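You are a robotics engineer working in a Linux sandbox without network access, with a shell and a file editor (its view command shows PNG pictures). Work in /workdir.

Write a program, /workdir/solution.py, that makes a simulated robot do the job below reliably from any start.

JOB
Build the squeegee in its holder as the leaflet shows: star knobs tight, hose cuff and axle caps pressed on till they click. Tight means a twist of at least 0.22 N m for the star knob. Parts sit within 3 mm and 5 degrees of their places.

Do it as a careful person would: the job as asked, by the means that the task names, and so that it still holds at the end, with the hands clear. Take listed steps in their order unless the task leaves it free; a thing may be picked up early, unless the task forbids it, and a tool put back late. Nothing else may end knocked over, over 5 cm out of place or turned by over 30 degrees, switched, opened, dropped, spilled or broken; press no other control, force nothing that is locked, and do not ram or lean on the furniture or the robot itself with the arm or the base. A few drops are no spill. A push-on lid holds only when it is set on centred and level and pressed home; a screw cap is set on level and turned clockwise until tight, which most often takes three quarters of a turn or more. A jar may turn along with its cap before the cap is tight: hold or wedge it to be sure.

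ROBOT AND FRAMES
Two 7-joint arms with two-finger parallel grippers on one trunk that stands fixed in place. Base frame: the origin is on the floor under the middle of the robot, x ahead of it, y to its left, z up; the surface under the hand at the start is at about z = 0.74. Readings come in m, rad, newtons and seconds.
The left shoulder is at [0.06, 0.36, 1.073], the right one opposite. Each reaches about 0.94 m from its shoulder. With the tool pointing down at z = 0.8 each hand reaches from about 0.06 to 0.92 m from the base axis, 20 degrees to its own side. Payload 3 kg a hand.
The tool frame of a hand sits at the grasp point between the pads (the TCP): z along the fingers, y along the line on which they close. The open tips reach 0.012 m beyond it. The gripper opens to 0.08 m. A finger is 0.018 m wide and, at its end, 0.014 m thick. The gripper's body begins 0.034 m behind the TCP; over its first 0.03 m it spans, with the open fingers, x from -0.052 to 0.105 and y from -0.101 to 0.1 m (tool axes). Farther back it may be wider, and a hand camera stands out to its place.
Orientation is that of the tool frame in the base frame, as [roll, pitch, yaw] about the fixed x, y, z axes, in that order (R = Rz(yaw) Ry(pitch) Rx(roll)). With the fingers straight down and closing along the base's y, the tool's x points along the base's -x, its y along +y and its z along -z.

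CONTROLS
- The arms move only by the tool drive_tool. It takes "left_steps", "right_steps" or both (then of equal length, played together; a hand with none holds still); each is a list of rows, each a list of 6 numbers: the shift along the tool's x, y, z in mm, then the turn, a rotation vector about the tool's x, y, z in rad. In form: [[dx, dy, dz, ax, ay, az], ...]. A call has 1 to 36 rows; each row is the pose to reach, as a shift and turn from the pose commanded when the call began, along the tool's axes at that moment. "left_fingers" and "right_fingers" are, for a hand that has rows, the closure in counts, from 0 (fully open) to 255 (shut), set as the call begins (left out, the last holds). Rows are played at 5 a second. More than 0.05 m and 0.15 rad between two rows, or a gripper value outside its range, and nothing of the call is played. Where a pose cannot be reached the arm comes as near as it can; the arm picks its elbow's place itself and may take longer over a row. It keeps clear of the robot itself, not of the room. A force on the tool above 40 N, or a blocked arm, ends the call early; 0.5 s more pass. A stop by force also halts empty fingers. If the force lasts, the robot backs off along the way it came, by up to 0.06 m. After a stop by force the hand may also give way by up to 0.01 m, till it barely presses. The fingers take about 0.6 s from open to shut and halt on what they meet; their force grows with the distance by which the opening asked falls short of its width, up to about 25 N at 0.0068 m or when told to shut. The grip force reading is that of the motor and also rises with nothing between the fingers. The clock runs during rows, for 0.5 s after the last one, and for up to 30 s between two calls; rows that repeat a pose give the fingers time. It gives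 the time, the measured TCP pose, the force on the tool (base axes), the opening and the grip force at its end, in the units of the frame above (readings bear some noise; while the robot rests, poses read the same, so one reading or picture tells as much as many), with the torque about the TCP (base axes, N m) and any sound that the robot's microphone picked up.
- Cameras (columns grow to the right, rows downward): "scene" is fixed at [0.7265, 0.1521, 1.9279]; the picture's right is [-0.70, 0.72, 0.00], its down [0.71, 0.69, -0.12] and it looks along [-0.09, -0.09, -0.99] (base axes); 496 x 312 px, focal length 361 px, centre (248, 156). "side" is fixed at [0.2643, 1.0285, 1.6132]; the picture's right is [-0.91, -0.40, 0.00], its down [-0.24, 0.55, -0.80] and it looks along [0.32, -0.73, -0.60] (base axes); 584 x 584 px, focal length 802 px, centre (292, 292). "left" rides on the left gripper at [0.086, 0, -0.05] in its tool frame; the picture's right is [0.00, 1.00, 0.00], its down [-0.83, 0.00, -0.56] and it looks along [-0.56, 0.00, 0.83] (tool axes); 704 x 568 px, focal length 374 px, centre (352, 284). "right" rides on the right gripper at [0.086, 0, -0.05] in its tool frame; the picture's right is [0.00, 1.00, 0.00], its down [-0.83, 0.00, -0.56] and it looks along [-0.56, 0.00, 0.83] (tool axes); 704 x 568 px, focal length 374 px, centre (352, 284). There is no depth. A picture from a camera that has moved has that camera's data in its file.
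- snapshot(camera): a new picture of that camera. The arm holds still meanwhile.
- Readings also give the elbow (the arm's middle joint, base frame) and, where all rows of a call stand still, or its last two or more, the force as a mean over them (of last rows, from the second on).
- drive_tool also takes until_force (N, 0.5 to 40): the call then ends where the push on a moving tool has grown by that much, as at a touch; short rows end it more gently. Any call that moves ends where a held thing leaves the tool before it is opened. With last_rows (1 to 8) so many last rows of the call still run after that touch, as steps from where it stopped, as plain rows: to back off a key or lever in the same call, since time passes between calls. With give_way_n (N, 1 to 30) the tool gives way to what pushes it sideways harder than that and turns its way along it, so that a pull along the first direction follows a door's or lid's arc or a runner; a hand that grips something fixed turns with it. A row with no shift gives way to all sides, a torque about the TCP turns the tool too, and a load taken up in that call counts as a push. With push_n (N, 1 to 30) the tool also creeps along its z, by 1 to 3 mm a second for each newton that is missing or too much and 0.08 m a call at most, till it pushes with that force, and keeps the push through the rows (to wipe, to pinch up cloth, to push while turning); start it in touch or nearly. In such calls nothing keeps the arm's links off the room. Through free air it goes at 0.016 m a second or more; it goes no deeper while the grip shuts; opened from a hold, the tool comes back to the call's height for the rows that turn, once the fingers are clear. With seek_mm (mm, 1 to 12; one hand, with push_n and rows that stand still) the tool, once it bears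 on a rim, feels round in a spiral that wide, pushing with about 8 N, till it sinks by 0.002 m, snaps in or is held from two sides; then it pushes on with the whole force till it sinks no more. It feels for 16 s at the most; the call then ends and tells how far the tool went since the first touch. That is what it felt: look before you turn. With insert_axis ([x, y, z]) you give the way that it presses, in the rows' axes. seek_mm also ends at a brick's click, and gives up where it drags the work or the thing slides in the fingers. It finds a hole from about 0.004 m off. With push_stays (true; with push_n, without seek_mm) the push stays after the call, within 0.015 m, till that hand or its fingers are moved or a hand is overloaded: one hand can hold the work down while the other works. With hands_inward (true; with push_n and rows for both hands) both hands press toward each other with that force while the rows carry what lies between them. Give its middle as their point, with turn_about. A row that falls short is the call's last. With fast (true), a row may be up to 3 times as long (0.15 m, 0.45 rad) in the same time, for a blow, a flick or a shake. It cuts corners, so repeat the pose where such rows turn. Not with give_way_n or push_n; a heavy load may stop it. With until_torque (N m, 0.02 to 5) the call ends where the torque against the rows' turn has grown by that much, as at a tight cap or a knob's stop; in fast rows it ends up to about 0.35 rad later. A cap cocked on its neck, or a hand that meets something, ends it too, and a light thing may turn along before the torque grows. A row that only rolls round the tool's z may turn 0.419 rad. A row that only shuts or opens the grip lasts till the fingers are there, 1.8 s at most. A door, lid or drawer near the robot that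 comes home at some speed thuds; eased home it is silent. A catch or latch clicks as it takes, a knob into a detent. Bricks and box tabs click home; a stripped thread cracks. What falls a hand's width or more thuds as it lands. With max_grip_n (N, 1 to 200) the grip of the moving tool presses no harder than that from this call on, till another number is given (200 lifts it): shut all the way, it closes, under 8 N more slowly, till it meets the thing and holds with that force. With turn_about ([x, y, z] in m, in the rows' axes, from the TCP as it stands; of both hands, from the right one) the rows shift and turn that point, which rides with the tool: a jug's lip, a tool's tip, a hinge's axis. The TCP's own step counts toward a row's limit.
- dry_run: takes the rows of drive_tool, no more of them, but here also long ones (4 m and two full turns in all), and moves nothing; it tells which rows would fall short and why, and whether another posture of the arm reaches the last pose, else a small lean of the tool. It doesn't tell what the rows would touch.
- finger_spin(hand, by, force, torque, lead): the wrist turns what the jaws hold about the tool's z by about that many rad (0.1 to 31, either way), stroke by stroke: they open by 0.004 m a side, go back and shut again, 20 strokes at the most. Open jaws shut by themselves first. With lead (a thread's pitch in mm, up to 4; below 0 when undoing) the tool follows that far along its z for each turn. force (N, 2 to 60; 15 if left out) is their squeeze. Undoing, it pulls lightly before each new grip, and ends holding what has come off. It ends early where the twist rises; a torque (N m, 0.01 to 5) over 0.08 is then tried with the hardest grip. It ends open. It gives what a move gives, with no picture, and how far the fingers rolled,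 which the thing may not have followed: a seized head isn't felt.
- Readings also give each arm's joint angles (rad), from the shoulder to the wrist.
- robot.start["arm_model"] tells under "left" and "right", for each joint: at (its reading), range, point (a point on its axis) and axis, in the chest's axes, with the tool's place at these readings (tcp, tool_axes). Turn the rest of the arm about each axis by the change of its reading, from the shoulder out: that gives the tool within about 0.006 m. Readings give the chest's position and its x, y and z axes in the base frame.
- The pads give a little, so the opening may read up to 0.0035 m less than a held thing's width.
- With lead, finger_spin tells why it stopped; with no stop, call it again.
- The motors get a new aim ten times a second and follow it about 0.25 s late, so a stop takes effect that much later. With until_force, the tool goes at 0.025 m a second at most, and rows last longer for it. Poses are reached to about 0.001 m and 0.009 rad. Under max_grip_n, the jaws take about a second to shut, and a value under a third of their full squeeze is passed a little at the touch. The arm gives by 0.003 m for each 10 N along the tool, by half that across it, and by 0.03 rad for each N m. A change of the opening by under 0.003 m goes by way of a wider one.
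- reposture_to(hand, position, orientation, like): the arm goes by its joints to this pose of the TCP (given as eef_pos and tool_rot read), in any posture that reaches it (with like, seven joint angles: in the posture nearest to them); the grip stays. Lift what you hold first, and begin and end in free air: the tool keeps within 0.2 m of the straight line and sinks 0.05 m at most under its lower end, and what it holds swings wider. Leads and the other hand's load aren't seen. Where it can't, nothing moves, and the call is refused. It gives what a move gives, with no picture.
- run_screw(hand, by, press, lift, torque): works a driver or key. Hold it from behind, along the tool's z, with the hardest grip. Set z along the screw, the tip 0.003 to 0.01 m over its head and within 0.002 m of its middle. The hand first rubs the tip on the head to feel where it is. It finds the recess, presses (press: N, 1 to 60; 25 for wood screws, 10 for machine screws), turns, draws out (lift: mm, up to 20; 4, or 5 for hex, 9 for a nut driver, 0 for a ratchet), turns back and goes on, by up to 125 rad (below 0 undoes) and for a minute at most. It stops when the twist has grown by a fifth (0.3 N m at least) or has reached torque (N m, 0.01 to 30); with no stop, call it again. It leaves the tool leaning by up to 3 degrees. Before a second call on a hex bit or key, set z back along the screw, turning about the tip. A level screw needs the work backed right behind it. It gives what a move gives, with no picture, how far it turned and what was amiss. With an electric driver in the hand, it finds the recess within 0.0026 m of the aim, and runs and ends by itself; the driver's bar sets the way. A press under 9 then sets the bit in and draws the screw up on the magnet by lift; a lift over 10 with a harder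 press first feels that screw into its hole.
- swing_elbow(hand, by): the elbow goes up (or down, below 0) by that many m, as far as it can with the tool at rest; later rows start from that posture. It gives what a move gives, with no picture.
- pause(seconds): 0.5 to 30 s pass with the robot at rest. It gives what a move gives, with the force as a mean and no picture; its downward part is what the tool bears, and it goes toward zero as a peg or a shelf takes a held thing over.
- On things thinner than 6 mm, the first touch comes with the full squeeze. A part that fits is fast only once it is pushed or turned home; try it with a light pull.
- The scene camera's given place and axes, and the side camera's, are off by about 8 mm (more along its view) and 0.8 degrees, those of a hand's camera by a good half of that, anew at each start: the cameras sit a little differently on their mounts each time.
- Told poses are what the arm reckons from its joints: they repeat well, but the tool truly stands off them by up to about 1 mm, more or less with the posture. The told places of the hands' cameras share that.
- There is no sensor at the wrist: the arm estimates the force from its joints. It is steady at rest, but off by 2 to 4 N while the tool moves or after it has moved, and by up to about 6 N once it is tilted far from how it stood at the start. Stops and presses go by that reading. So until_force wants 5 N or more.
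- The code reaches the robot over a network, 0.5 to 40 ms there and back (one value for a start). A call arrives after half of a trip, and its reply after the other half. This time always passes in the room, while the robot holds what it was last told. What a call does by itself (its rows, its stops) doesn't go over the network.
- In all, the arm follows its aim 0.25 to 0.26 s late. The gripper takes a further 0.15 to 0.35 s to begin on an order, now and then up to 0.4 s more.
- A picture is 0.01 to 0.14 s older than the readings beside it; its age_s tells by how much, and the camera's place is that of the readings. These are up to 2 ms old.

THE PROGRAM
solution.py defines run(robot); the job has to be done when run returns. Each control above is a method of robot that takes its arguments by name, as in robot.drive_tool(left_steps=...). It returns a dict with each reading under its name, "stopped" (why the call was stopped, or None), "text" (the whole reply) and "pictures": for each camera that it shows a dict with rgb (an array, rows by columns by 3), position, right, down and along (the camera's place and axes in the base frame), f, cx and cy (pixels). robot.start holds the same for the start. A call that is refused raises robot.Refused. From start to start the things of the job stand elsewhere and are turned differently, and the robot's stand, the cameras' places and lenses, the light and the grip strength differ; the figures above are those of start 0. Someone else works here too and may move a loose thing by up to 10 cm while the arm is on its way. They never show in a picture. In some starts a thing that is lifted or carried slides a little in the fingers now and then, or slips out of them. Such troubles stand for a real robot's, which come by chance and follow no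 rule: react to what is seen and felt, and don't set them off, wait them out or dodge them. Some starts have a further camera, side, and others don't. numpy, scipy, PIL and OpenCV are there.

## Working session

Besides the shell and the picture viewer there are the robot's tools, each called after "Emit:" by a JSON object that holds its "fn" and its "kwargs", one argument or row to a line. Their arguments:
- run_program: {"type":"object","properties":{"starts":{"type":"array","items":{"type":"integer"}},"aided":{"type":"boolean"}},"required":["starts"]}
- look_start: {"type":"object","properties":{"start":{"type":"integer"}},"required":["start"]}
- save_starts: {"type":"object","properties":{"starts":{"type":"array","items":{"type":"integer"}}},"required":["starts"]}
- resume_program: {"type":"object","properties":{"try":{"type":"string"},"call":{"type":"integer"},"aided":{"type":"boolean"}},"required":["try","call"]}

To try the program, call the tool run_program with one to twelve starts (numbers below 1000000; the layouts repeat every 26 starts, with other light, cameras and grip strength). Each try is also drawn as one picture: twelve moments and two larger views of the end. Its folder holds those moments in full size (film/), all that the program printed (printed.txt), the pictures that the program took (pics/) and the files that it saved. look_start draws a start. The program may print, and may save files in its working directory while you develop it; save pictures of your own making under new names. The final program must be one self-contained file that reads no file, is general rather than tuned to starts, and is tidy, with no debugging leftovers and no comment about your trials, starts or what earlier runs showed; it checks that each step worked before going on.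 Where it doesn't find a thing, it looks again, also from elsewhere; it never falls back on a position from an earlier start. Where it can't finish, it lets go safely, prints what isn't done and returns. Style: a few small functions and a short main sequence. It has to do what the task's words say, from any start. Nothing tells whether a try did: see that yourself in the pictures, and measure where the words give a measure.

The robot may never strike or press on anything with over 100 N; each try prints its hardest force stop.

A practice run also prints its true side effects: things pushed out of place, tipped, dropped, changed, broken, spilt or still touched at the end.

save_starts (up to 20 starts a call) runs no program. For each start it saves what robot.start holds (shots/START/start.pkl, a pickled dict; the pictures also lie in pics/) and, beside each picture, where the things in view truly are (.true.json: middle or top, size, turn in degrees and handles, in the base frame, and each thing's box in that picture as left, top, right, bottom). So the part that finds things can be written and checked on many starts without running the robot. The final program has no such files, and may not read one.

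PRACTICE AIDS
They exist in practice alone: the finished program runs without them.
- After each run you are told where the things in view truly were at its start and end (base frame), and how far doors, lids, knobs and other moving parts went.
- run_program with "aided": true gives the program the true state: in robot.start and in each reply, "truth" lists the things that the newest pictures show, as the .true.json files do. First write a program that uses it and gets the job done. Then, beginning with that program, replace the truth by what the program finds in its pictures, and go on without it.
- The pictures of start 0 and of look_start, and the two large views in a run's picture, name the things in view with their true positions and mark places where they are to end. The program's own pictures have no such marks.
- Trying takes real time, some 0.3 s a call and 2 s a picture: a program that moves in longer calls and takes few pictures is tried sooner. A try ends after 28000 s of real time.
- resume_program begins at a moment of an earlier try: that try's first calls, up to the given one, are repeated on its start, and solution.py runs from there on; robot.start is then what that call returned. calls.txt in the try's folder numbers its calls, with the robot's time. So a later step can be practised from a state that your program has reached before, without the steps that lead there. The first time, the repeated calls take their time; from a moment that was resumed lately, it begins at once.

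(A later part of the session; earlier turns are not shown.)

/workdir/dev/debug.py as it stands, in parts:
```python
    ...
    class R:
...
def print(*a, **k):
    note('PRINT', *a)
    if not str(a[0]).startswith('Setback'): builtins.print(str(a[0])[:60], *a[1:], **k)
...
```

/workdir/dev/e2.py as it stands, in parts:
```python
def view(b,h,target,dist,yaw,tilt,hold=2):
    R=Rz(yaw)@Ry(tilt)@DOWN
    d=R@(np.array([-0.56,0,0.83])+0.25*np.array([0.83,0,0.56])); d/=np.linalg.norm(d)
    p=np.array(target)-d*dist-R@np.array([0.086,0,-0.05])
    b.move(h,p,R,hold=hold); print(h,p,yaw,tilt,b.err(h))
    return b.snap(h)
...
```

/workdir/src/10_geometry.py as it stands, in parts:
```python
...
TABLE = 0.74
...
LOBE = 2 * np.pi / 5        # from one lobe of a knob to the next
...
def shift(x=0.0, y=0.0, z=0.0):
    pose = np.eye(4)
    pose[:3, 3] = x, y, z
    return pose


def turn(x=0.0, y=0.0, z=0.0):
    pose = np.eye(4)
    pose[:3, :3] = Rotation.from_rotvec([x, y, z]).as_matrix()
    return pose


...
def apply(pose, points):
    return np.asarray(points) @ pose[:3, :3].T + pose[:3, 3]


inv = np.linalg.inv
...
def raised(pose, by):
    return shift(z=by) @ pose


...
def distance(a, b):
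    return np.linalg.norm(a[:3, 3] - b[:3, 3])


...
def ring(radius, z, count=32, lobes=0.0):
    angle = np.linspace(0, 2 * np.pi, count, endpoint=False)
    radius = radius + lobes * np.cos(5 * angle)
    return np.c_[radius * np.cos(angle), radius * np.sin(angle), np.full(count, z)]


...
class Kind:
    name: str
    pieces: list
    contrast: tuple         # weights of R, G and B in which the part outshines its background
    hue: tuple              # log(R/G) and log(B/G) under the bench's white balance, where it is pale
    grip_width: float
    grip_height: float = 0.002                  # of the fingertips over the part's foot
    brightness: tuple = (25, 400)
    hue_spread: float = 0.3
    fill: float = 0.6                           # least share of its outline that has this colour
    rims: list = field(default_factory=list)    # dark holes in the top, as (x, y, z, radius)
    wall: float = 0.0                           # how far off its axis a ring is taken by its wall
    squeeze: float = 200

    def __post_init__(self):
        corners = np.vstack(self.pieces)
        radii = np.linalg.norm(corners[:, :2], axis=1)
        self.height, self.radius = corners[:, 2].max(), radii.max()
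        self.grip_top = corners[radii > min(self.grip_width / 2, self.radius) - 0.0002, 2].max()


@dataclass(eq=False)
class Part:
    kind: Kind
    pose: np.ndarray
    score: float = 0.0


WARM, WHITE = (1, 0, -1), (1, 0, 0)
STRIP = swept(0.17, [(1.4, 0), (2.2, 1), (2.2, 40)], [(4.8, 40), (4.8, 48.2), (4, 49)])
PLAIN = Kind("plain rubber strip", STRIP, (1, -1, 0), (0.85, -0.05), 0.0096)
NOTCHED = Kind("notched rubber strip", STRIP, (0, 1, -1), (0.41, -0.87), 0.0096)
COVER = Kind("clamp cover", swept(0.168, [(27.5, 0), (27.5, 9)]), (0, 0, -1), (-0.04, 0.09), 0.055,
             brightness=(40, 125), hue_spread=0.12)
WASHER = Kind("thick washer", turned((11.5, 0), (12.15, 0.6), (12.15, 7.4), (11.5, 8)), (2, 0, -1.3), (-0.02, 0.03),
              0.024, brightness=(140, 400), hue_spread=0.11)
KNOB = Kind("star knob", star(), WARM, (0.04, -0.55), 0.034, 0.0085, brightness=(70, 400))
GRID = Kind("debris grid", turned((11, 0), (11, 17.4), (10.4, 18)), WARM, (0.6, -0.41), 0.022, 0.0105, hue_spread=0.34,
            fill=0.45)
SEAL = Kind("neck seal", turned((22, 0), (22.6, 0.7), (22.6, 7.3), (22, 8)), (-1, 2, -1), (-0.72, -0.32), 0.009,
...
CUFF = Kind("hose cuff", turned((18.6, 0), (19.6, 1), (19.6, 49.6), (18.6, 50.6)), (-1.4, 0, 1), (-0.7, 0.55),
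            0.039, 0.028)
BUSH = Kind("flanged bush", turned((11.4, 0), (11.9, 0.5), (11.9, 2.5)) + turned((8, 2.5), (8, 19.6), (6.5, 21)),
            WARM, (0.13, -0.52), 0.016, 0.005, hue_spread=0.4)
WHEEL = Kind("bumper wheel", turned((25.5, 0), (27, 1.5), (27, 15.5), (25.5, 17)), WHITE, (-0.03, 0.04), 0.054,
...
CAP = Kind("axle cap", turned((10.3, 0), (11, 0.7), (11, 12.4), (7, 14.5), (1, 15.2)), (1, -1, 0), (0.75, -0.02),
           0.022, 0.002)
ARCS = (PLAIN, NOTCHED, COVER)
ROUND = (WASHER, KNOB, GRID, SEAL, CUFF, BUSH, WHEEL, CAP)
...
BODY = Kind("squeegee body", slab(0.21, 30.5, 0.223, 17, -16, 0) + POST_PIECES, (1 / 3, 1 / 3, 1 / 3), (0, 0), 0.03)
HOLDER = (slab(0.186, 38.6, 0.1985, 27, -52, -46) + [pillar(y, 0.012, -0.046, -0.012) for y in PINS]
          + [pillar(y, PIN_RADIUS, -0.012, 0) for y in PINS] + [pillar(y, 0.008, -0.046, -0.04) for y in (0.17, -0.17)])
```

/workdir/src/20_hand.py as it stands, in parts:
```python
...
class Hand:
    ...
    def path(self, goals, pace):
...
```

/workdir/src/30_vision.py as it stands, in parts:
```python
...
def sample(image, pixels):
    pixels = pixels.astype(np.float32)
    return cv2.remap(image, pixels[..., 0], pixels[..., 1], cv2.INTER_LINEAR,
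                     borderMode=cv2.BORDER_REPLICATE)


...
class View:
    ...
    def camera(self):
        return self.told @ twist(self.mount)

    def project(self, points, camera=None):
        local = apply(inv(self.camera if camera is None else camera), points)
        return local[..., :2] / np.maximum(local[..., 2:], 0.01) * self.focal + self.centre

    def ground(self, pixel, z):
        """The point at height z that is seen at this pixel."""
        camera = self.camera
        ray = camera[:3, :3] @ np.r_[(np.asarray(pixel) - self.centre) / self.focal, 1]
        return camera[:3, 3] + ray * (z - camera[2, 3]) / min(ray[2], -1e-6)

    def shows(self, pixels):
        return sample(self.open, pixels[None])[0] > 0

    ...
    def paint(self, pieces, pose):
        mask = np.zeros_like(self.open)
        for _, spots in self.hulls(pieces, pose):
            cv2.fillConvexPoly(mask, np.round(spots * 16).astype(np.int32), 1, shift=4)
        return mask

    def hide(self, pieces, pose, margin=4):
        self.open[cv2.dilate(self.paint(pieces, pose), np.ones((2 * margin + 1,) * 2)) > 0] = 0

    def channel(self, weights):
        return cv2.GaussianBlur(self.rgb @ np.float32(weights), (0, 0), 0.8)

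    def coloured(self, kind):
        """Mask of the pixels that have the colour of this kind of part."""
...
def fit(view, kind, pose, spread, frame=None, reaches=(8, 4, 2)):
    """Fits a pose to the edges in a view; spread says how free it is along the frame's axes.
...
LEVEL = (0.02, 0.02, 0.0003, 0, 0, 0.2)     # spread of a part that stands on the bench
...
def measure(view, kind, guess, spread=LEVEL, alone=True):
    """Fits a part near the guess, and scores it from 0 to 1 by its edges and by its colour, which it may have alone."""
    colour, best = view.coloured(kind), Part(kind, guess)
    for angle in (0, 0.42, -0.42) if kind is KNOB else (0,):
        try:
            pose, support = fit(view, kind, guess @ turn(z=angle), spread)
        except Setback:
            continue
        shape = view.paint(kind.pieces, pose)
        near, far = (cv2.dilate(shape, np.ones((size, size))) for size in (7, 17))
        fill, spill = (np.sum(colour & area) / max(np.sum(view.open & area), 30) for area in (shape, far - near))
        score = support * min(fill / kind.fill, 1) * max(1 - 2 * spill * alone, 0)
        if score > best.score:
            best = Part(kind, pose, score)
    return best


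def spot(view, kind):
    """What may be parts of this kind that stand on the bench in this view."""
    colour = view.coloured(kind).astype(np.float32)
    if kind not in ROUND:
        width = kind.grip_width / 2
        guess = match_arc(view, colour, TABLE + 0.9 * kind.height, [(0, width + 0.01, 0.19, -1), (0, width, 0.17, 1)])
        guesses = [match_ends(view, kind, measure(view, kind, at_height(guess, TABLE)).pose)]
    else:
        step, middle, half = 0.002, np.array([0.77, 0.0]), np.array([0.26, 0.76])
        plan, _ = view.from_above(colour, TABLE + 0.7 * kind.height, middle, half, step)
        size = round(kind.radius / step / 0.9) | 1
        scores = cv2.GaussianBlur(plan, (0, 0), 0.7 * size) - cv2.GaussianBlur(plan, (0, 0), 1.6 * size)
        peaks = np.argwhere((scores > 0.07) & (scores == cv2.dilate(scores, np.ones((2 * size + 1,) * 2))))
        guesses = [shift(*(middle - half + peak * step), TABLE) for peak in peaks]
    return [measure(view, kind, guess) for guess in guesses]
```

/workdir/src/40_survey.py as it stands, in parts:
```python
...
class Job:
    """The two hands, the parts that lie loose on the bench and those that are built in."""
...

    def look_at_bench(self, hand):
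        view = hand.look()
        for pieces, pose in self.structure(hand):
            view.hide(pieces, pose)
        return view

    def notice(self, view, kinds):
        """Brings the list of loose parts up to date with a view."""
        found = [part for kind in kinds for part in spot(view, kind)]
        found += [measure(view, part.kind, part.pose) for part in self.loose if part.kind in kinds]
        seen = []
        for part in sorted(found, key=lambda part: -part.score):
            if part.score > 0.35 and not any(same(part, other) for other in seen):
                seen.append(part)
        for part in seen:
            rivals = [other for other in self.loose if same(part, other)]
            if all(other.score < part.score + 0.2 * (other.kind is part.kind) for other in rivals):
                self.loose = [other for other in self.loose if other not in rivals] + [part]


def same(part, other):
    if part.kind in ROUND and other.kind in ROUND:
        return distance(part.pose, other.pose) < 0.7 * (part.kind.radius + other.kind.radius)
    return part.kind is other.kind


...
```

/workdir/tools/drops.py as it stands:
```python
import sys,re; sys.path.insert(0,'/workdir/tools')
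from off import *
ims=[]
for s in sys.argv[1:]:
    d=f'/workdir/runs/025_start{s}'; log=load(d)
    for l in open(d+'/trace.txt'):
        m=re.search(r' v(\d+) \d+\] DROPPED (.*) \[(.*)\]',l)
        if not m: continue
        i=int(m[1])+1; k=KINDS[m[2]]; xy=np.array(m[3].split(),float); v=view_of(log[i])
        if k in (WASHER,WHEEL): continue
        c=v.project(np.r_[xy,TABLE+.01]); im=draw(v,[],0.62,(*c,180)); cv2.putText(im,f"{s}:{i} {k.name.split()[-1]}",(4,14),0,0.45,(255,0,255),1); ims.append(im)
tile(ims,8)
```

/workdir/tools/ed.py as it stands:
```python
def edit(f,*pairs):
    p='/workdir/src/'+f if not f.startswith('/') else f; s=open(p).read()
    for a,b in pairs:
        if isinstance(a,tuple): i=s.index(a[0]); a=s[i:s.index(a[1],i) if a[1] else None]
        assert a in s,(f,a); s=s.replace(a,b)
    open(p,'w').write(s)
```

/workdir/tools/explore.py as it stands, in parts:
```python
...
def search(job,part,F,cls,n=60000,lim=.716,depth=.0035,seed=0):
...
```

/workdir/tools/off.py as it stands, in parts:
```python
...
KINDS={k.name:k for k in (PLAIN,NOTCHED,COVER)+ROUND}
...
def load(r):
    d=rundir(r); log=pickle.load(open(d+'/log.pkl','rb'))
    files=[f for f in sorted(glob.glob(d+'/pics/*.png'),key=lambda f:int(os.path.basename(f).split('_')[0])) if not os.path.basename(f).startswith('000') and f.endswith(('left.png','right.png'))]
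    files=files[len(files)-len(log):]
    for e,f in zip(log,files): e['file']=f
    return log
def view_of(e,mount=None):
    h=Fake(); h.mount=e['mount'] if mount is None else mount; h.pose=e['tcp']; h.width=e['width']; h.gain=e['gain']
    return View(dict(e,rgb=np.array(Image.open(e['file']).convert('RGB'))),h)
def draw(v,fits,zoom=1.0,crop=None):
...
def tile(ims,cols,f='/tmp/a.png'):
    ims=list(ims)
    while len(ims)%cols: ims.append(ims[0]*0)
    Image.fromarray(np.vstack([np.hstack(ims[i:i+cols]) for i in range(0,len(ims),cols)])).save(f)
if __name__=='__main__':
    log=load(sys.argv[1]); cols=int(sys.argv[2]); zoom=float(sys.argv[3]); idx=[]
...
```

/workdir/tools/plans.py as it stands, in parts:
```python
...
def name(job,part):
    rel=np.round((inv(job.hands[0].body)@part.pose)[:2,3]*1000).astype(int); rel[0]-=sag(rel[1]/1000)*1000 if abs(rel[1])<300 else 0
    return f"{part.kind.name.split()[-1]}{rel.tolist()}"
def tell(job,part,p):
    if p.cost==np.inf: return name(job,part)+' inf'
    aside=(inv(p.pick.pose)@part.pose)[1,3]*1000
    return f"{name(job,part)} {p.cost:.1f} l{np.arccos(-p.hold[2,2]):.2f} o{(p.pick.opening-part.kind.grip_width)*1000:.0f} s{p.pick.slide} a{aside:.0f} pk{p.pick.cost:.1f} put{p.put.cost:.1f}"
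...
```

View /tmp/a.png

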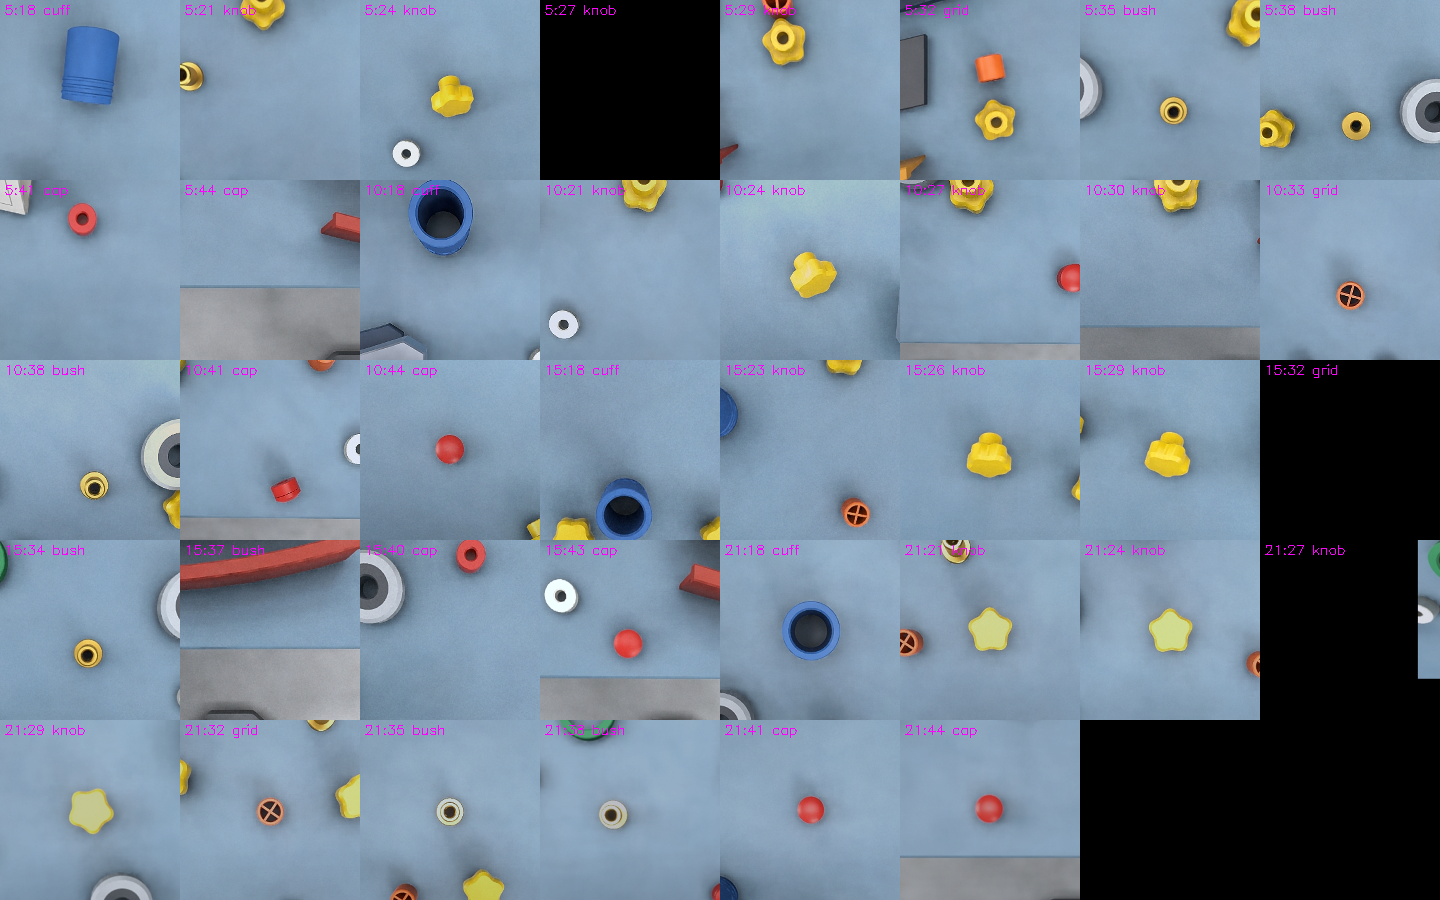

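```bash
cd /workdir
cat tools/ed.py; cat > /tmp/e.py <<'EOF'
import sys; sys.path.insert(0,'/workdir/tools')
from ed import edit
edit('10_geometry.py',
('''    squeeze: float = 200

''','''    squeeze: float = 200
    tilts: tuple = ()                           # at which it rests when it has fallen over
    closed: bool = False                        # whether it has a hole in its foot only

'''),
('''        self.grip_top = corners[radii > min(self.grip_width / 2, self.radius) - 0.0002, 2].max()
''','''        self.grip_top = corners[radii > min(self.grip_width / 2, self.radius) - 0.0002, 2].max()

    def resting(self, tilt):
        """Its pose with the top tilted toward -x, from the point of the bench under its middle."""
        pose = turn(y=-tilt) @ shift(z=-self.height / 2)
        return raised(pose, -apply(pose, np.vstack(self.pieces))[:, 2].min())
'''),
('''    score: float = 0.0

''','''    score: float = 0.0

    @property
    def middle(self):
        return self.pose @ shift(z=self.kind.height / 2)

    @property
    def tilt(self):
        return np.arccos(np.clip(self.pose[2, 2], -1, 1))

'''),
('''WARM, WHITE = (1, 0, -1), (1, 0, 0)
''','''WARM, WHITE = (1, 0, -1), (1, 0, 0)
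TUMBLES = (np.pi / 2, np.pi)
'''),
('''0.034, 0.0085, brightness=(70, 400))''','''0.034, 0.0085, brightness=(70, 400),
            tilts=(1.15, *TUMBLES), closed=True)'''),
('''hue_spread=0.34,
            fill=0.45)''','''hue_spread=0.34,
            fill=0.45, tilts=TUMBLES, closed=True)'''),
('''0.039, 0.028)''','''0.039, 0.028, tilts=TUMBLES)'''),
('''0.016, 0.005, hue_spread=0.4)''','''0.016, 0.005, hue_spread=0.4, tilts=(1.8, np.pi))'''),
('''0.022, 0.002)''','''0.022, 0.002, tilts=TUMBLES, closed=True)'''))
edit('30_vision.py',
('''    for angle in (0, 0.42, -0.42) if kind is KNOB else (0,):
        try:
            pose, support = fit(view, kind, guess @ turn(z=angle), spread)''','''    frame = shift(*best.middle[:3, 3]) if kind in ROUND else guess
    for angle in (0, 0.42, -0.42) if kind is KNOB and abs(guess[2, 2]) > 0.9 else (0,):
        try:
            pose, support = fit(view, kind, guess @ turn(z=angle), spread, frame)'''))
EOF
python3 /tmp/e.py && cat > tools/top.py <<'EOF'
"""scores of all rest poses for the blobs near dropped parts"""
import sys,re,time; sys.path.insert(0,'/workdir/tools')
from off import *
def darkness(view,part):
    end=apply(part.pose,[0,0,part.kind.height*(part.tilt<1.6)]); light=view.channel((1/3,)*3)
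    return sample(light,view.project(end)[None,None])[0,0]/np.percentile(light[view.paint(part.kind.pieces,part.pose)>0],70)
def hyps(view,kind,part):
    votes=2.0*view.coloured(kind)-view.open; out=[]
    for tilt in (0,*kind.tilts):
        place=shift(*view.ground(view.project(part.middle[:3,3]),TABLE+Part(kind,kind.resting(tilt)).middle[2,3])[:2],TABLE)
        gs=[place@turn(z=y)@kind.resting(tilt) for y in (np.arange(12)*np.pi/6 if 0<tilt<3 else [0])]
        gs=sorted(gs,key=lambda g:-np.sum(votes*view.paint(kind.pieces,g)))[:4]
        out.append(max((measure(view,kind,g) for g in gs),key=lambda p:p.score))
    return out
if __name__=='__main__':
  ims=[]
  for s in sys.argv[1:]:
    d=f'/workdir/runs/025_start{s}'; log=load(d)
    for l in open(d+'/trace.txt'):
        m=re.search(r' v(\d+) \d+\] DROPPED (.*) \[(.*)\]',l)
        if not m: continue
        i=int(m[1])+1; k=KINDS[m[2]]; xy=np.array(m[3].split(),float); v=view_of(log[i])
        if not k.tilts: continue
        ps=[p for p in spot(v,k) if np.linalg.norm(p.pose[:2,3]-xy)<.09]
        if not ps: continue
        p=min(ps,key=lambda p:np.linalg.norm(p.pose[:2,3]-xy)); t0=time.time(); hs=hyps(v,k,p); b=max(hs,key=lambda p:p.score)
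        print(s,i,k.name.split()[-1],[round(float(h.score),2) for h in hs],'dark %.2f %.2f'%(darkness(v,hs[0]),darkness(v,hs[-1])),'%.1fs'%(time.time()-t0))
        im=draw(v,[(k.name,b.pose)],1.4,(*v.project(b.middle[:3,3]),160)); cv2.putText(im,f"{s}:{i} {b.tilt:.2f}",(4,14),0,0.45,(255,0,255),1); ims.append(im)
  tile(ims,8)
EOF
python3 tools/top.py 5 10 15 21 2>&1 | cut -c1-200 | tail -40
```

```text
def edit(f,*pairs):
    p='/workdir/src/'+f if not f.startswith('/') else f; s=open(p).read()
    for a,b in pairs:
        if isinstance(a,tuple): i=s.index(a[0]); a=s[i:s.index(a[1],i) if a[1] else None]
        assert a in s,(f,a); s=s.replace(a,b)
    open(p,'w').write(s)
5 18 cuff [0.03, 0.8, 0.03] dark 1.04 1.04 0.2s
5 21 knob [0.08, 0.1, 0.07, 0.08] dark 0.66 1.29 0.4s
5 24 knob [0.21, 0.39, 0.11, 0.16] dark 1.10 1.08 0.4s
5 29 knob [0.24, 0.13, 0.15, 0.68] dark 0.40 0.32 0.4s
5 32 grid [0.18, 0.48, 0.21] dark 1.05 1.05 0.2s
5 35 bush [0.94, 0.22, 0.32] dark 0.14 0.14 0.2s
5 38 bush [0.3, 0.25, 0.68] dark 0.19 0.10 0.2s
5 41 cap [0.75, 0.21, 0.72] dark 0.41 0.43 0.2s
5 44 cap [0.01, 0.09, 0.01] dark 0.90 0.93 0.2s
10 18 cuff [0.75, 0.12, 0.75] dark 0.25 0.25 0.2s
10 21 knob [0.3, 0.11, 0.15, 0.71] dark 0.41 0.23 0.4s
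10 24 knob [0.16, 0.33, 0.1, 0.18] dark 1.04 1.03 0.4s
10 27 knob [0.2, 0.17, 0.17, 0.59] dark 0.40 0.24 0.4s
10 30 knob [0.25, 0.17, 0.17, 0.75] dark 0.43 0.20 0.4s
10 33 grid [0.91, 0.24, 0.85] dark 1.09 1.09 0.2s
10 38 bush [0.78, 0.22, 0.29] dark 0.20 0.21 0.2s
10 41 cap [0.24, 0.69, 0.29] dark 1.15 1.15 0.2s
10 44 cap [0.81, 0.27, 0.97] dark 1.11 1.11 0.2s
15 18 cuff [0.78, 0.14, 0.78] dark 0.11 0.11 0.2s
15 23 knob [0.26, 0.13, 0.14, 0.66] dark 0.64 0.21 0.4s
15 26 knob [0.17, 0.27, 0.15, 0.12] dark 1.13 1.08 0.4s
15 29 knob [0.15, 0.21, 0.16, 0.21] dark 1.16 1.12 0.4s
15 34 bush [1.0, 0.2, 0.18] dark 0.13 0.14 0.2s
15 40 cap [0.69, 0.41, 0.84] dark 0.31 0.36 0.2s
15 43 cap [0.76, 0.16, 0.97] dark 0.99 1.00 0.2s
21 18 cuff [0.98, 0.03, 0.98] dark 0.42 0.42 0.2s
21 21 knob [0.77, 0.2, 0.1, 0.24] dark 1.00 1.00 0.4s
21 24 knob [0.79, 0.24, 0.11, 0.3] dark 1.00 1.00 0.4s
21 29 knob [0.8, 0.18, 0.11, 0.29] dark 1.00 1.00 0.4s
21 32 grid [0.5, 0.16, 0.63] dark 1.08 1.08 0.2s
21 35 bush [0.0, 0.0, 0.0] dark 0.99 1.00 0.2s
21 38 bush [0.13, 0.1, 0.08] dark 0.22 0.23 0.2s
21 41 cap [0.94, 0.19, 0.84] dark 1.15 1.15 0.2s
21 44 cap [0.84, 0.11, 0.59] dark 1.16 1.15 0.2s
```

View /tmp/a.png

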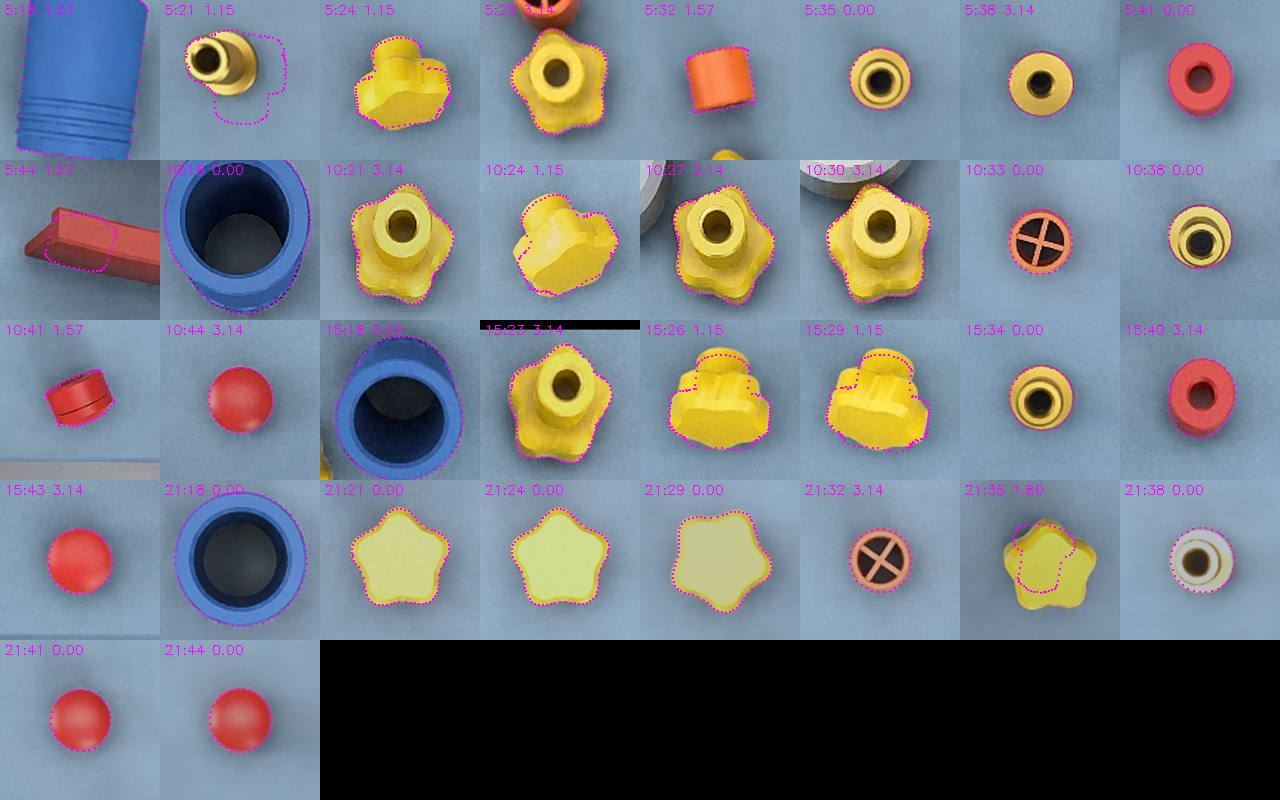

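```bash
cd /workdir && cat > /tmp/t.py <<'EOF'
import sys; sys.path.insert(0,'/workdir/tools')
from top import *
ims=[]
for s,i in ((5,24),(10,24),(15,26),(15,29)):
  log=load(f'/workdir/runs/025_start{s}')
  for j in (i,i-1):
    v=view_of(log[j]); k=KNOB
    if j==i: p=min(spot(v,k),key=lambda p:np.linalg.norm(v.project(p.pose[:3,3])-(352,300))); g0=hyps(v,k,p)[1]
    res=[]
    for tilt in (.6,.75,.9,1.05):
      for spin in (0,.31,.63,.94):
        for dy in (-.2,0,.2):
          yaw=np.arctan2(-g0.pose[1,2],-g0.pose[0,2])+dy
          g=shift(*g0.middle[:2,3],TABLE)@turn(z=yaw)@k.resting(tilt)@turn(z=spin)
          res.append(fit(v,k,g,(.02,.02,.002,.2,.2,.2),g@shift(z=.013),reaches=(8,4,2,2)))
    b,sup=max(res,key=lambda r:r[1]); P=Part(k,b)
    down=inv(b)[:3,:3]@[0,0,-1]
    print(s,j,'sup %.2f tilt %.2f'%(sup,P.tilt),'down dir %.2f'%(np.arctan2(down[1],down[0])%LOBE),'mid z %.4f'%(P.middle[2,3]-TABLE),'low %.4f'%(apply(b,np.vstack(k.pieces))[:,2].min()-TABLE))
    z=2.5 if j==i else 1.3
    ims.append(draw(v,[(k.name,b)],z,(*v.project(P.middle[:3,3]),260)))
tile(ims,4)
EOF
python3 /tmp/t.py 2>&1 | cut -c1-200 | tail
```

```text
5 24 sup 0.77 tilt 0.99 down dir 0.53 mid z 0.0142 low -0.0001
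5 23 sup 0.71 tilt 1.00 down dir 0.51 mid z 0.0145 low 0.0003
10 24 sup 0.83 tilt 0.99 down dir 0.90 mid z 0.0148 low 0.0006
10 23 sup 0.75 tilt 0.99 down dir 0.89 mid z 0.0146 low 0.0003
15 26 sup 0.75 tilt 1.00 down dir 1.22 mid z 0.0150 low 0.0008
15 25 sup 0.65 tilt 1.01 down dir 1.21 mid z 0.0150 low 0.0009
15 29 sup 0.84 tilt 0.99 down dir 1.11 mid z 0.0152 low 0.0009
15 28 sup 0.64 tilt 1.01 down dir 1.11 mid z 0.0155 low 0.0014
```

View /tmp/a.png

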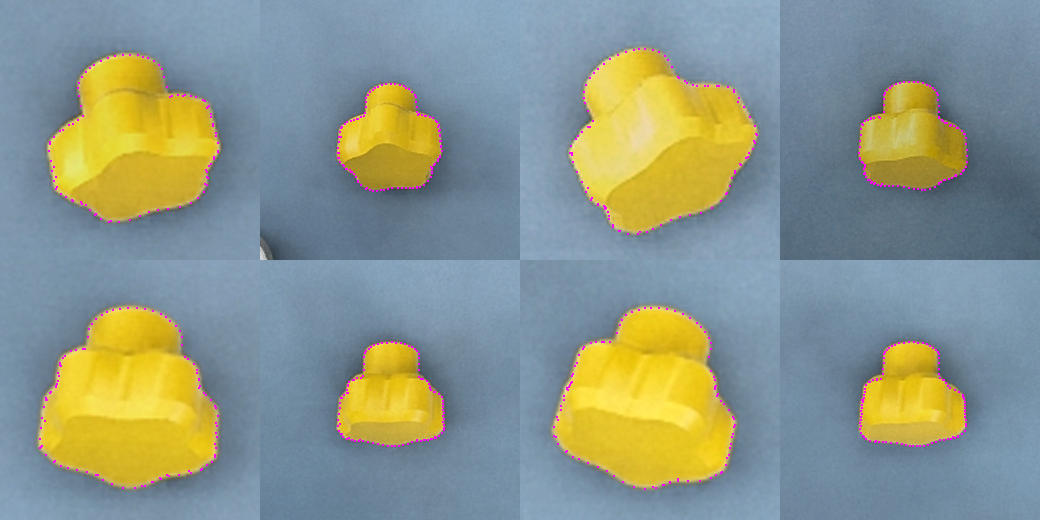

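```bash
cd /workdir && cat > /tmp/e.py <<'EOF'
import sys; sys.path.insert(0,'/workdir/tools')
from ed import edit
edit('10_geometry.py',
('''    closed: bool = False                        # whether it has a hole in its foot only
''','''    mouth: float = None                         # a radius at which its foot is hollow and its top is not
'''),
('tilts=(1.15, *TUMBLES), closed=True)','tilts=(1.0, *TUMBLES), mouth=0.001)'),
('fill=0.45, tilts=TUMBLES, closed=True)','fill=0.45, tilts=TUMBLES, mouth=0.0)'),
('0.022, 0.002, tilts=TUMBLES, closed=True)','0.022, 0.002, tilts=TUMBLES, mouth=0.001)'),
('0.039, 0.028, tilts=TUMBLES)','0.039, 0.028, tilts=TUMBLES, mouth=0.0146)'))
edit('30_vision.py',
('''    for angle in (0, 0.42, -0.42) if kind is KNOB and abs(guess[2, 2]) > 0.9 else (0,):''','''    for angle in (0, 0.42, -0.42) if kind is KNOB else (0,):'''),
('''def spot(view, kind):''','''def is_inverted(view, part):
    """Whether the end that a standing part turns up shows the hole of its foot."""
    light, kind = view.channel((1 / 3,) * 3), part.kind
    mouth = view.project(apply(part.pose, ring(kind.mouth, kind.height * (part.tilt < 1))))
    whole = light[view.paint(kind.pieces, part.pose) > 0]
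    return view.shows(mouth).all() and np.median(sample(light, mouth[None])) < 0.58 * np.percentile(whole, 80)


def remeasure(view, part):
    """Measures a part that rests on the bench, upright or not."""
    if 0.5 < part.tilt < 3:
        return measure(view, part.kind, part.pose, (*LEVEL[:3], 0.08, 0.08, 0.2))
    part = measure(view, part.kind, part.pose)
    if part.score and part.kind.mouth is not None and is_inverted(view, part) != (part.tilt > 3):
        part.score /= 3
    return part


def toppled(view, part):
    """The part, in that pose of a fallen one which fits the view best."""
    kind, found = part.kind, [part]
    votes = 2.0 * view.coloured(kind) - view.open
    for tilt in kind.tilts:
        rest = kind.resting(tilt)
        place = view.ground(view.project(part.middle[:3, 3]), TABLE + Part(kind, rest).middle[2, 3])
        guesses = [shift(*place[:2], TABLE) @ turn(z=yaw) @ rest for yaw in np.arange(12 if tilt < 3 else 1) * np.pi / 6]
        guesses.sort(key=lambda guess: -np.sum(votes * view.paint(kind.pieces, guess)))
        found += [remeasure(view, Part(kind, guess)) for guess in guesses[:4]]
    return max(found, key=lambda part: part.score)


def spot(view, kind):'''),
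('''    return [measure(view, kind, guess) for guess in guesses]''','''    return [remeasure(view, Part(kind, guess)) for guess in guesses]'''))
edit('40_survey.py',
('''        found += [measure(view, part.kind, part.pose) for part in self.loose if part.kind in kinds]
        seen = []
''','''        found += [remeasure(view, part) for part in self.loose if part.kind in kinds]
        plain, seen = [part for part in found if part.score > 0.45], []
        found += [toppled(view, part) for part in found
                  if part.kind.tilts and part.score > 0.02 and not any(same(part, other) for other in plain)]
'''),
('distance(part.pose, other.pose) < 0.7','distance(part.middle, other.middle) < 0.7'))
EOF
python3 /tmp/e.py && cat > tools/notice.py <<'EOF'
"""replays notice() on the bench views of runs: reports toppled detections"""
import sys,re,time; sys.path.insert(0,'/workdir/tools')
from off import *
G=toppled.__globals__
def bench(e):
    v=view_of(e); v.hide(HOLDER,e['body']); v.hide(BODY.pieces,e['body']); return v
_inv=is_inverted; R=[]
def spy(view,part):
    r=_inv(view,part)
    if r and part.score>.35 and part.tilt<1: R.append((part.kind.name.split()[-1],round(float(part.score),2)))
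    return r
G['is_inverted']=spy
if __name__=='__main__':
  ims=[]; step=int(os.environ.get('STEP',1))
  for d in sys.argv[1:]:
    log=load(d); t0=time.process_time(); n=0; out=[]
    for i,e in list(enumerate(log))[int(os.environ.get('FROM',0))::step]:
        if e['tag']!='look_at_bench': continue
        job=Job.__new__(Job); job.loose=[]; v=bench(e); R.clear(); job.notice(v,ROUND); n+=1
        if R: out.append((i,'inv',*R))
        for p in job.loose:
            if p.tilt>.5:
                out.append((i,p.kind.name.split()[-1],round(float(p.tilt),1),round(float(p.score),2)))
                im=draw(v,[(p.kind.name,p.pose)],1.3,(*v.project(p.middle[:3,3]),120)); cv2.putText(im,f"{d.split('start')[-1]}:{i} {p.kind.name.split()[-1]}",(2,11),0,0.4,(255,0,255),1); cv2.putText(im,f"{p.tilt:.1f} {p.score:.2f}",(2,115),0,0.4,(255,0,255),1); ims.append(im)
    print(d[-11:],n,'views %.1fs each'%((time.process_time()-t0)/max(n,1)),str(out).replace("'",'').replace(', ',' ')[:int(os.environ.get('W',600))],flush=True)
  if ims: tile(ims[:72],12,os.environ.get('OUT','/tmp/a.png'))
EOF
(OUT=/tmp/a.png timeout 560 python3 tools/notice.py runs/024_start{28,55,33,37,43} > /tmp/o1 2>&1 &  OUT=/tmp/b.png timeout 560 python3 tools/notice.py runs/024_start{44,48,50,39} runs/025_start24 > /tmp/o2 2>&1; wait); cut -c1-700 /tmp/o1 /tmp/o2
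```

```text
024_start28 61 views 1.3s each [(4 cuff 1.7 0.7) (6 bush 1.8 0.54) (12 cap 1.5 0.38) (14 knob 1.7 0.62) (14 knob 1.1 0.47) (14 cuff 1.6 0.46) (18 knob 1.7 0.64) (18 bush 1.8 0.6) (18 cuff 1.6 0.53) (22 knob 1.7 0.71) (22 cuff 1.6 0.51) (22 knob 1.6 0.43) (23 knob 1.6 0.56) (23 knob 1.5 0.51) (23 cuff 1.6 0.5) (39 cuff 1.6 0.41) (49 cap 1.6 0.38) (58 bush 1.9 0.54) (61 knob 1.6 0.5) (70 bush 1.8 0.45) (85 inv (cap 0.91)) (105 knob 1.5 0.58) (108 knob 1.2 0.4)]
024_start55 60 views 1.2s each [(4 cuff 1.6 0.55) (13 bush 1.9 0.46) (16 bush 1.7 0.83) (92 cap 1.6 0.93) (92 knob 1.1 0.69) (109 knob 1.0 0.64)]
024_start33 62 views 1.0s each [(6 grid 1.6 0.38) (6 cap 1.5 0.36) (11 knob 1.0 0.36) (16 knob 1.6 0.37) (19 grid 1.6 0.81) (19 bush 1.8 0.47) (20 bush 1.8 0.71) (20 cap 1.6 0.53) (32 bush 3.1 0.73) (82 knob 1.0 0.67)]
024_start37 78 views 1.3s each [(5 bush 1.8 0.76) (5 cuff 1.6 0.44) (6 cap 1.7 0.47) (14 cap 1.6 0.39) (29 bush 1.7 0.65) (37 bush 1.8 0.62) (41 bush 1.8 0.7) (42 bush 1.8 0.4) (64 cap 1.6 0.62) (67 cap 1.6 0.38) (72 cap 1.5 0.52) (83 bush 3.1 0.49) (86 knob 1.7 0.67) (89 knob 1.8 0.4) (92 bush 1.8 0.46) (95 knob 1.6 0.69) (98 knob 1.7 0.62) (119 bush 1.7 0.38) (122 bush 1.8 0.38)]
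024_start43 69 views 1.0s each [(4 cap 1.6 0.83) (5 cuff 1.5 0.49) (14 cap 1.6 0.39) (15 bush 1.8 0.62) (21 cuff 1.6 0.78) (54 knob 1.6 0.59) (66 knob 1.6 0.55) (72 knob 1.0 0.49) (81 knob 0.9 0.45) (87 bush 1.7 0.37)]
024_start44 62 views 1.3s each [(4 bush 1.7 0.67) (4 cuff 1.7 0.58) (11 knob 1.6 0.68) (13 bush 1.9 0.53) (16 knob 0.9 0.42) (101 bush 1.7 0.46) (115 knob 0.9 0.64)]
024_start48 68 views 1.5s each [(4 cuff 1.7 0.59) (19 grid 1.6 0.79) (22 knob 1.7 0.36) (23 grid 1.6 0.61) (23 bush 3.1 0.35) (25 knob 1.7 0.4) (26 grid 1.5 0.7) (26 knob 1.0 0.62) (26 knob 1.2 0.37) (34 bush 3.1 0.42) (37 bush 1.7 0.37) (95 bush 1.9 0.37) (101 knob 1.5 0.51) (104 knob 1.7 0.48)]
024_start50 67 views 1.1s each [(4 bush 1.8 0.52) (6 cuff 1.6 0.37) (11 cap 1.6 0.72) (12 cap 1.6 0.53) (18 bush 1.8 0.8) (27 knob 1.2 0.39) (33 grid 1.6 0.67) (90 cap 1.5 0.74) (117 knob 0.9 0.36)]
024_start39 66 views 0.9s each [(11 knob 1.6 0.67) (11 knob 1.6 0.56) (12 bush 1.8 0.36) (15 knob 1.6 0.64) (18 cap 1.6 0.84) (89 knob 1.7 0.54) (99 knob 1.5 0.64)]
025_start24 26 views 1.6s each [(4 cap 1.6 0.5) (4 bush 1.8 0.48) (5 bush 1.8 0.36) (6 cuff 1.6 0.35) (11 knob 1.0 0.47) (11 cap 1.6 0.4) (21 knob 1.5 0.41) (29 knob 1.6 0.37) (43 cap 1.6 0.35)]
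```

View /tmp/a.png

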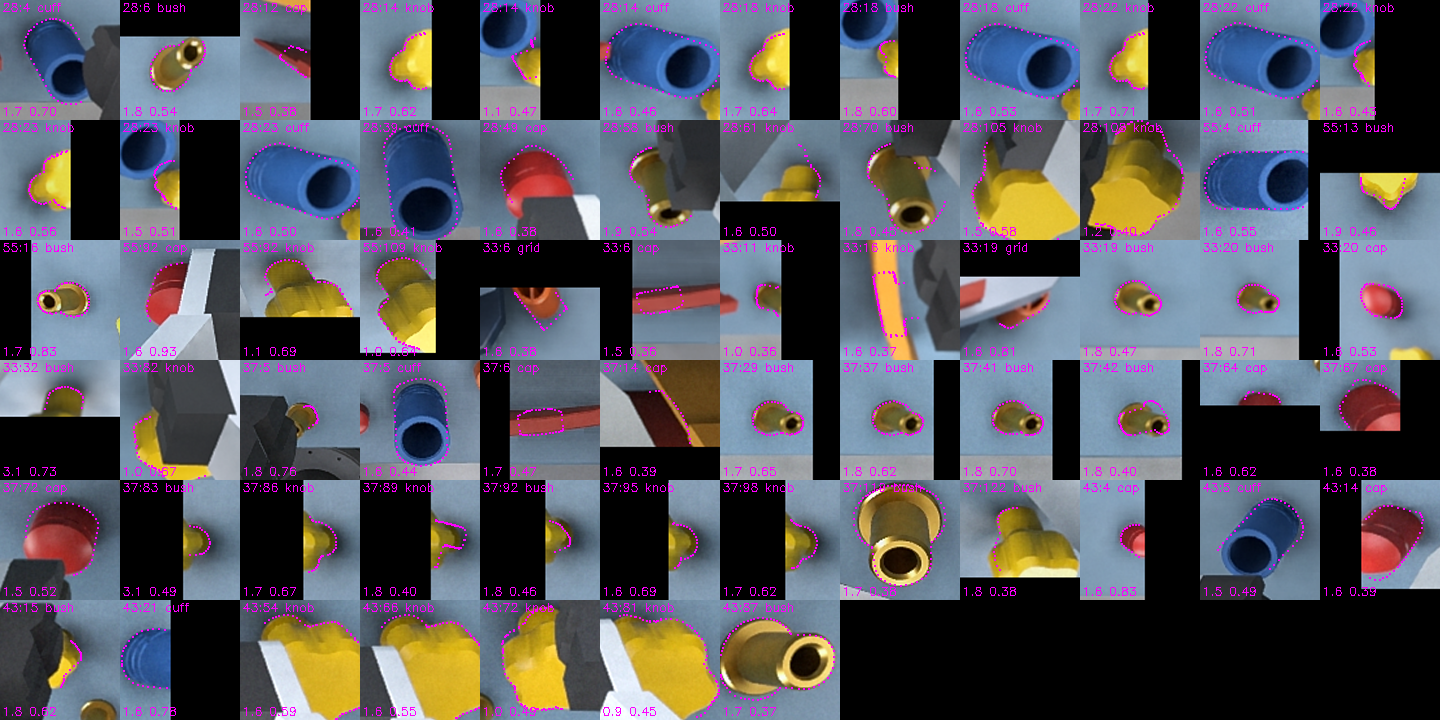

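```bash
cd /workdir && cat > /tmp/e.py <<'EOF'
import sys; sys.path.insert(0,'/workdir/tools')
from ed import edit
edit('30_vision.py',
('''    """The part, in that pose of a fallen one which fits the view best."""
    kind, found = part.kind, [part]
''','''    """The part in the pose of a fallen one, if that fits better. Only a whole, steep view can tell."""
    kind, found = part.kind, [part]
    ray = view.camera[:3, 3] - part.middle[:3, 3]
    if np.linalg.norm(ray[:2]) > 0.6 * ray[2] or not view.shows(view.project(apply(part.middle, ring(kind.radius, 0)))).all():
        return part
'''))
EOF
python3 /tmp/e.py; sed -i 's/round(float(p.tilt),1),round(float(p.score),2)))/round(float(p.tilt),1),round(float(p.score),2),round(float(np.hypot(*(v.camera-p.middle)[:2,3])\/(v.camera-p.middle)[2,3]),2)))/' tools/notice.py
(OUT=/tmp/a.png timeout 560 python3 tools/notice.py runs/024_start{28,55,33,37,43,44,48} > /tmp/o1 2>&1 &  (OUT=/tmp/c.png timeout 560 python3 tools/notice.py runs/024_start{50,39} runs/025_start24; W=900 FROM=50 OUT=/tmp/b.png python3 tools/notice.py runs/025_start{5,10,15}) > /tmp/o2 2>&1; wait); cut -c1-900 /tmp/o1 /tmp/o2
```

```text
024_start28 61 views 0.7s each [(85 inv (cap 0.91))]
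024_start55 60 views 0.8s each []
024_start33 62 views 0.7s each []
024_start37 78 views 0.7s each [(5 cuff 1.6 0.44 0.58)]
024_start43 69 views 0.8s each []
024_start44 62 views 1.0s each []
024_start48 68 views 1.0s each [(22 knob 1.7 0.36 0.18) (25 knob 1.7 0.4 0.2) (95 bush 1.9 0.37 0.57)]
024_start50 67 views 0.8s each []
024_start39 66 views 0.8s each []
025_start24 26 views 1.1s each []
/025_start5 12 views 1.5s each [(58 inv (knob 0.47)) (58 knob 1.0 0.86 0.34) (58 knob 3.1 0.81 0.21) (59 bush 3.1 0.77 0.23) (59 knob 3.1 0.71 0.4) (61 inv (cap 0.86)) (61 grid 1.5 0.62 0.33) (62 inv (knob 0.47) (cap 0.92)) (62 cap 3.1 0.69 0.47) (62 knob 3.1 0.68 0.24) (63 grid 1.6 0.64 0.42) (63 knob 3.1 0.63 0.36)]
025_start10 12 views 1.2s each [(58 knob 1.0 0.76 0.53) (59 inv (knob 0.47)) (59 knob 3.1 0.67 0.32) (62 inv (knob 0.57)) (62 knob 3.1 0.78 0.3) (63 inv (knob 0.5)) (63 knob 3.1 0.7 0.13)]
025_start15 11 views 1.7s each [(55 knob 1.0 0.62 0.51) (56 knob 0.9 0.4 0.43) (59 inv (cap 0.92)) (60 inv (knob 0.51) (cap 0.89)) (60 knob 3.1 0.76 0.21) (60 cap 3.1 0.75 0.5) (61 knob 3.1 0.68 0.53)]
```

View /tmp/b.png

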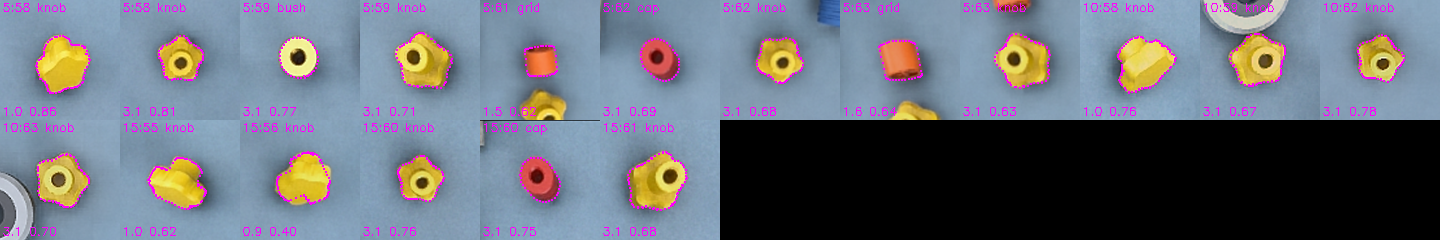

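```bash
cd /workdir && cat > /tmp/t.py <<'EOF'
import sys; sys.path.insert(0,'/workdir/tools')
from notice import *
ims=[]
for s,idx in ((10,range(4,64)),(15,range(4,62)),(21,range(4,30)),(5,range(4,64))):
  log=load(f'/workdir/runs/025_start{s}'); out=[]
  for i in idx:
    v=bench(log[i]); ps=spot(v,CUFF)
    if not ps: continue
    if s==5:
        p=max((toppled(v,p) for p in ps),key=lambda p:p.score)
        if p.score>.2: out.append(f'{i}:{p.score:.2f} t{p.tilt:.1f}')
        continue
    p=max((measure(v,CUFF,p.pose) for p in ps),key=lambda p:p.score)
    if p.score<.4: continue
    light=v.channel((1/3,)*3); whole=np.percentile(light[v.paint(CUFF.pieces,p.pose)>0],80)
    ray=v.camera[:3,3]-p.middle[:3,3]
    r=[np.median(sample(light,v.project(apply(p.pose,ring(m,CUFF.height)))[None]))/whole for m in (.013,.0138,.0146,.0154)]
    out.append(f'{i}:{np.linalg.norm(ray):.2f} '+','.join('%.0f'%(100*x) for x in r))
  print(s,' | '.join(out))
EOF
python3 /tmp/t.py 2>&1 | cut -c1-900 | tail
```

```text
  File "/tmp/t.py", line 7, in <module>
    v=bench(log[i]); ps=spot(v,CUFF)
  File "/workdir/tools/notice.py", line 6, in bench
    v=view_of(e); v.hide(HOLDER,e['body']); v.hide(BODY.pieces,e['body']); return v
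                  ~~~~~~^^^^^^^^^^^^^^^^^^
  File "<string>", line 489, in hide
  File "<string>", line 484, in paint
  File "<string>", line 477, in hulls
  File "<string>", line 63, in apply
TypeError: 'NoneType' object is not subscriptable
```

```bash
cd /workdir && sed -i 's/    v=bench(log\[i\]); ps/    if log[i]["body"] is None: continue\n    v=bench(log[i]); ps/' /tmp/t.py; python3 /tmp/t.py 2>&1 | cut -c1-900 | tail
```

```text
10 4:0.37 36,52,73,94 | 5:0.41 34,54,82,104 | 15:0.39 108,107,107,106 | 16:0.15 33,53,76,98 | 17:0.18 28,52,73,96 | 18:0.18 35,52,77,96 | 61:0.38 43,59,82,97 | 62:0.43 22,24,48,110
15 4:0.43 38,60,86,106 | 5:0.35 37,56,77,94 | 6:0.32 37,52,79,96 | 16:0.15 43,66,78,101 | 18:0.18 33,59,79,96 | 19:0.13 41,74,85,110 | 20:0.26 31,55,78,96 | 21:0.16 58,86,100,112 | 23:0.20 34,54,75,97 | 45:0.37 86,100,109,135 | 59:0.44 43,65,92,109 | 60:0.36 41,63,84,97 | 61:0.31 33,53,77,94
21 4:0.40 36,55,78,96 | 5:0.36 38,50,76,94 | 6:0.35 127,124,113,110 | 17:0.18 33,58,74,98 | 18:0.18 30,50,77,94
5 5:0.88 t0.0 | 6:0.27 t0.0 | 18:0.81 t1.6 | 62:0.79 t1.6
```

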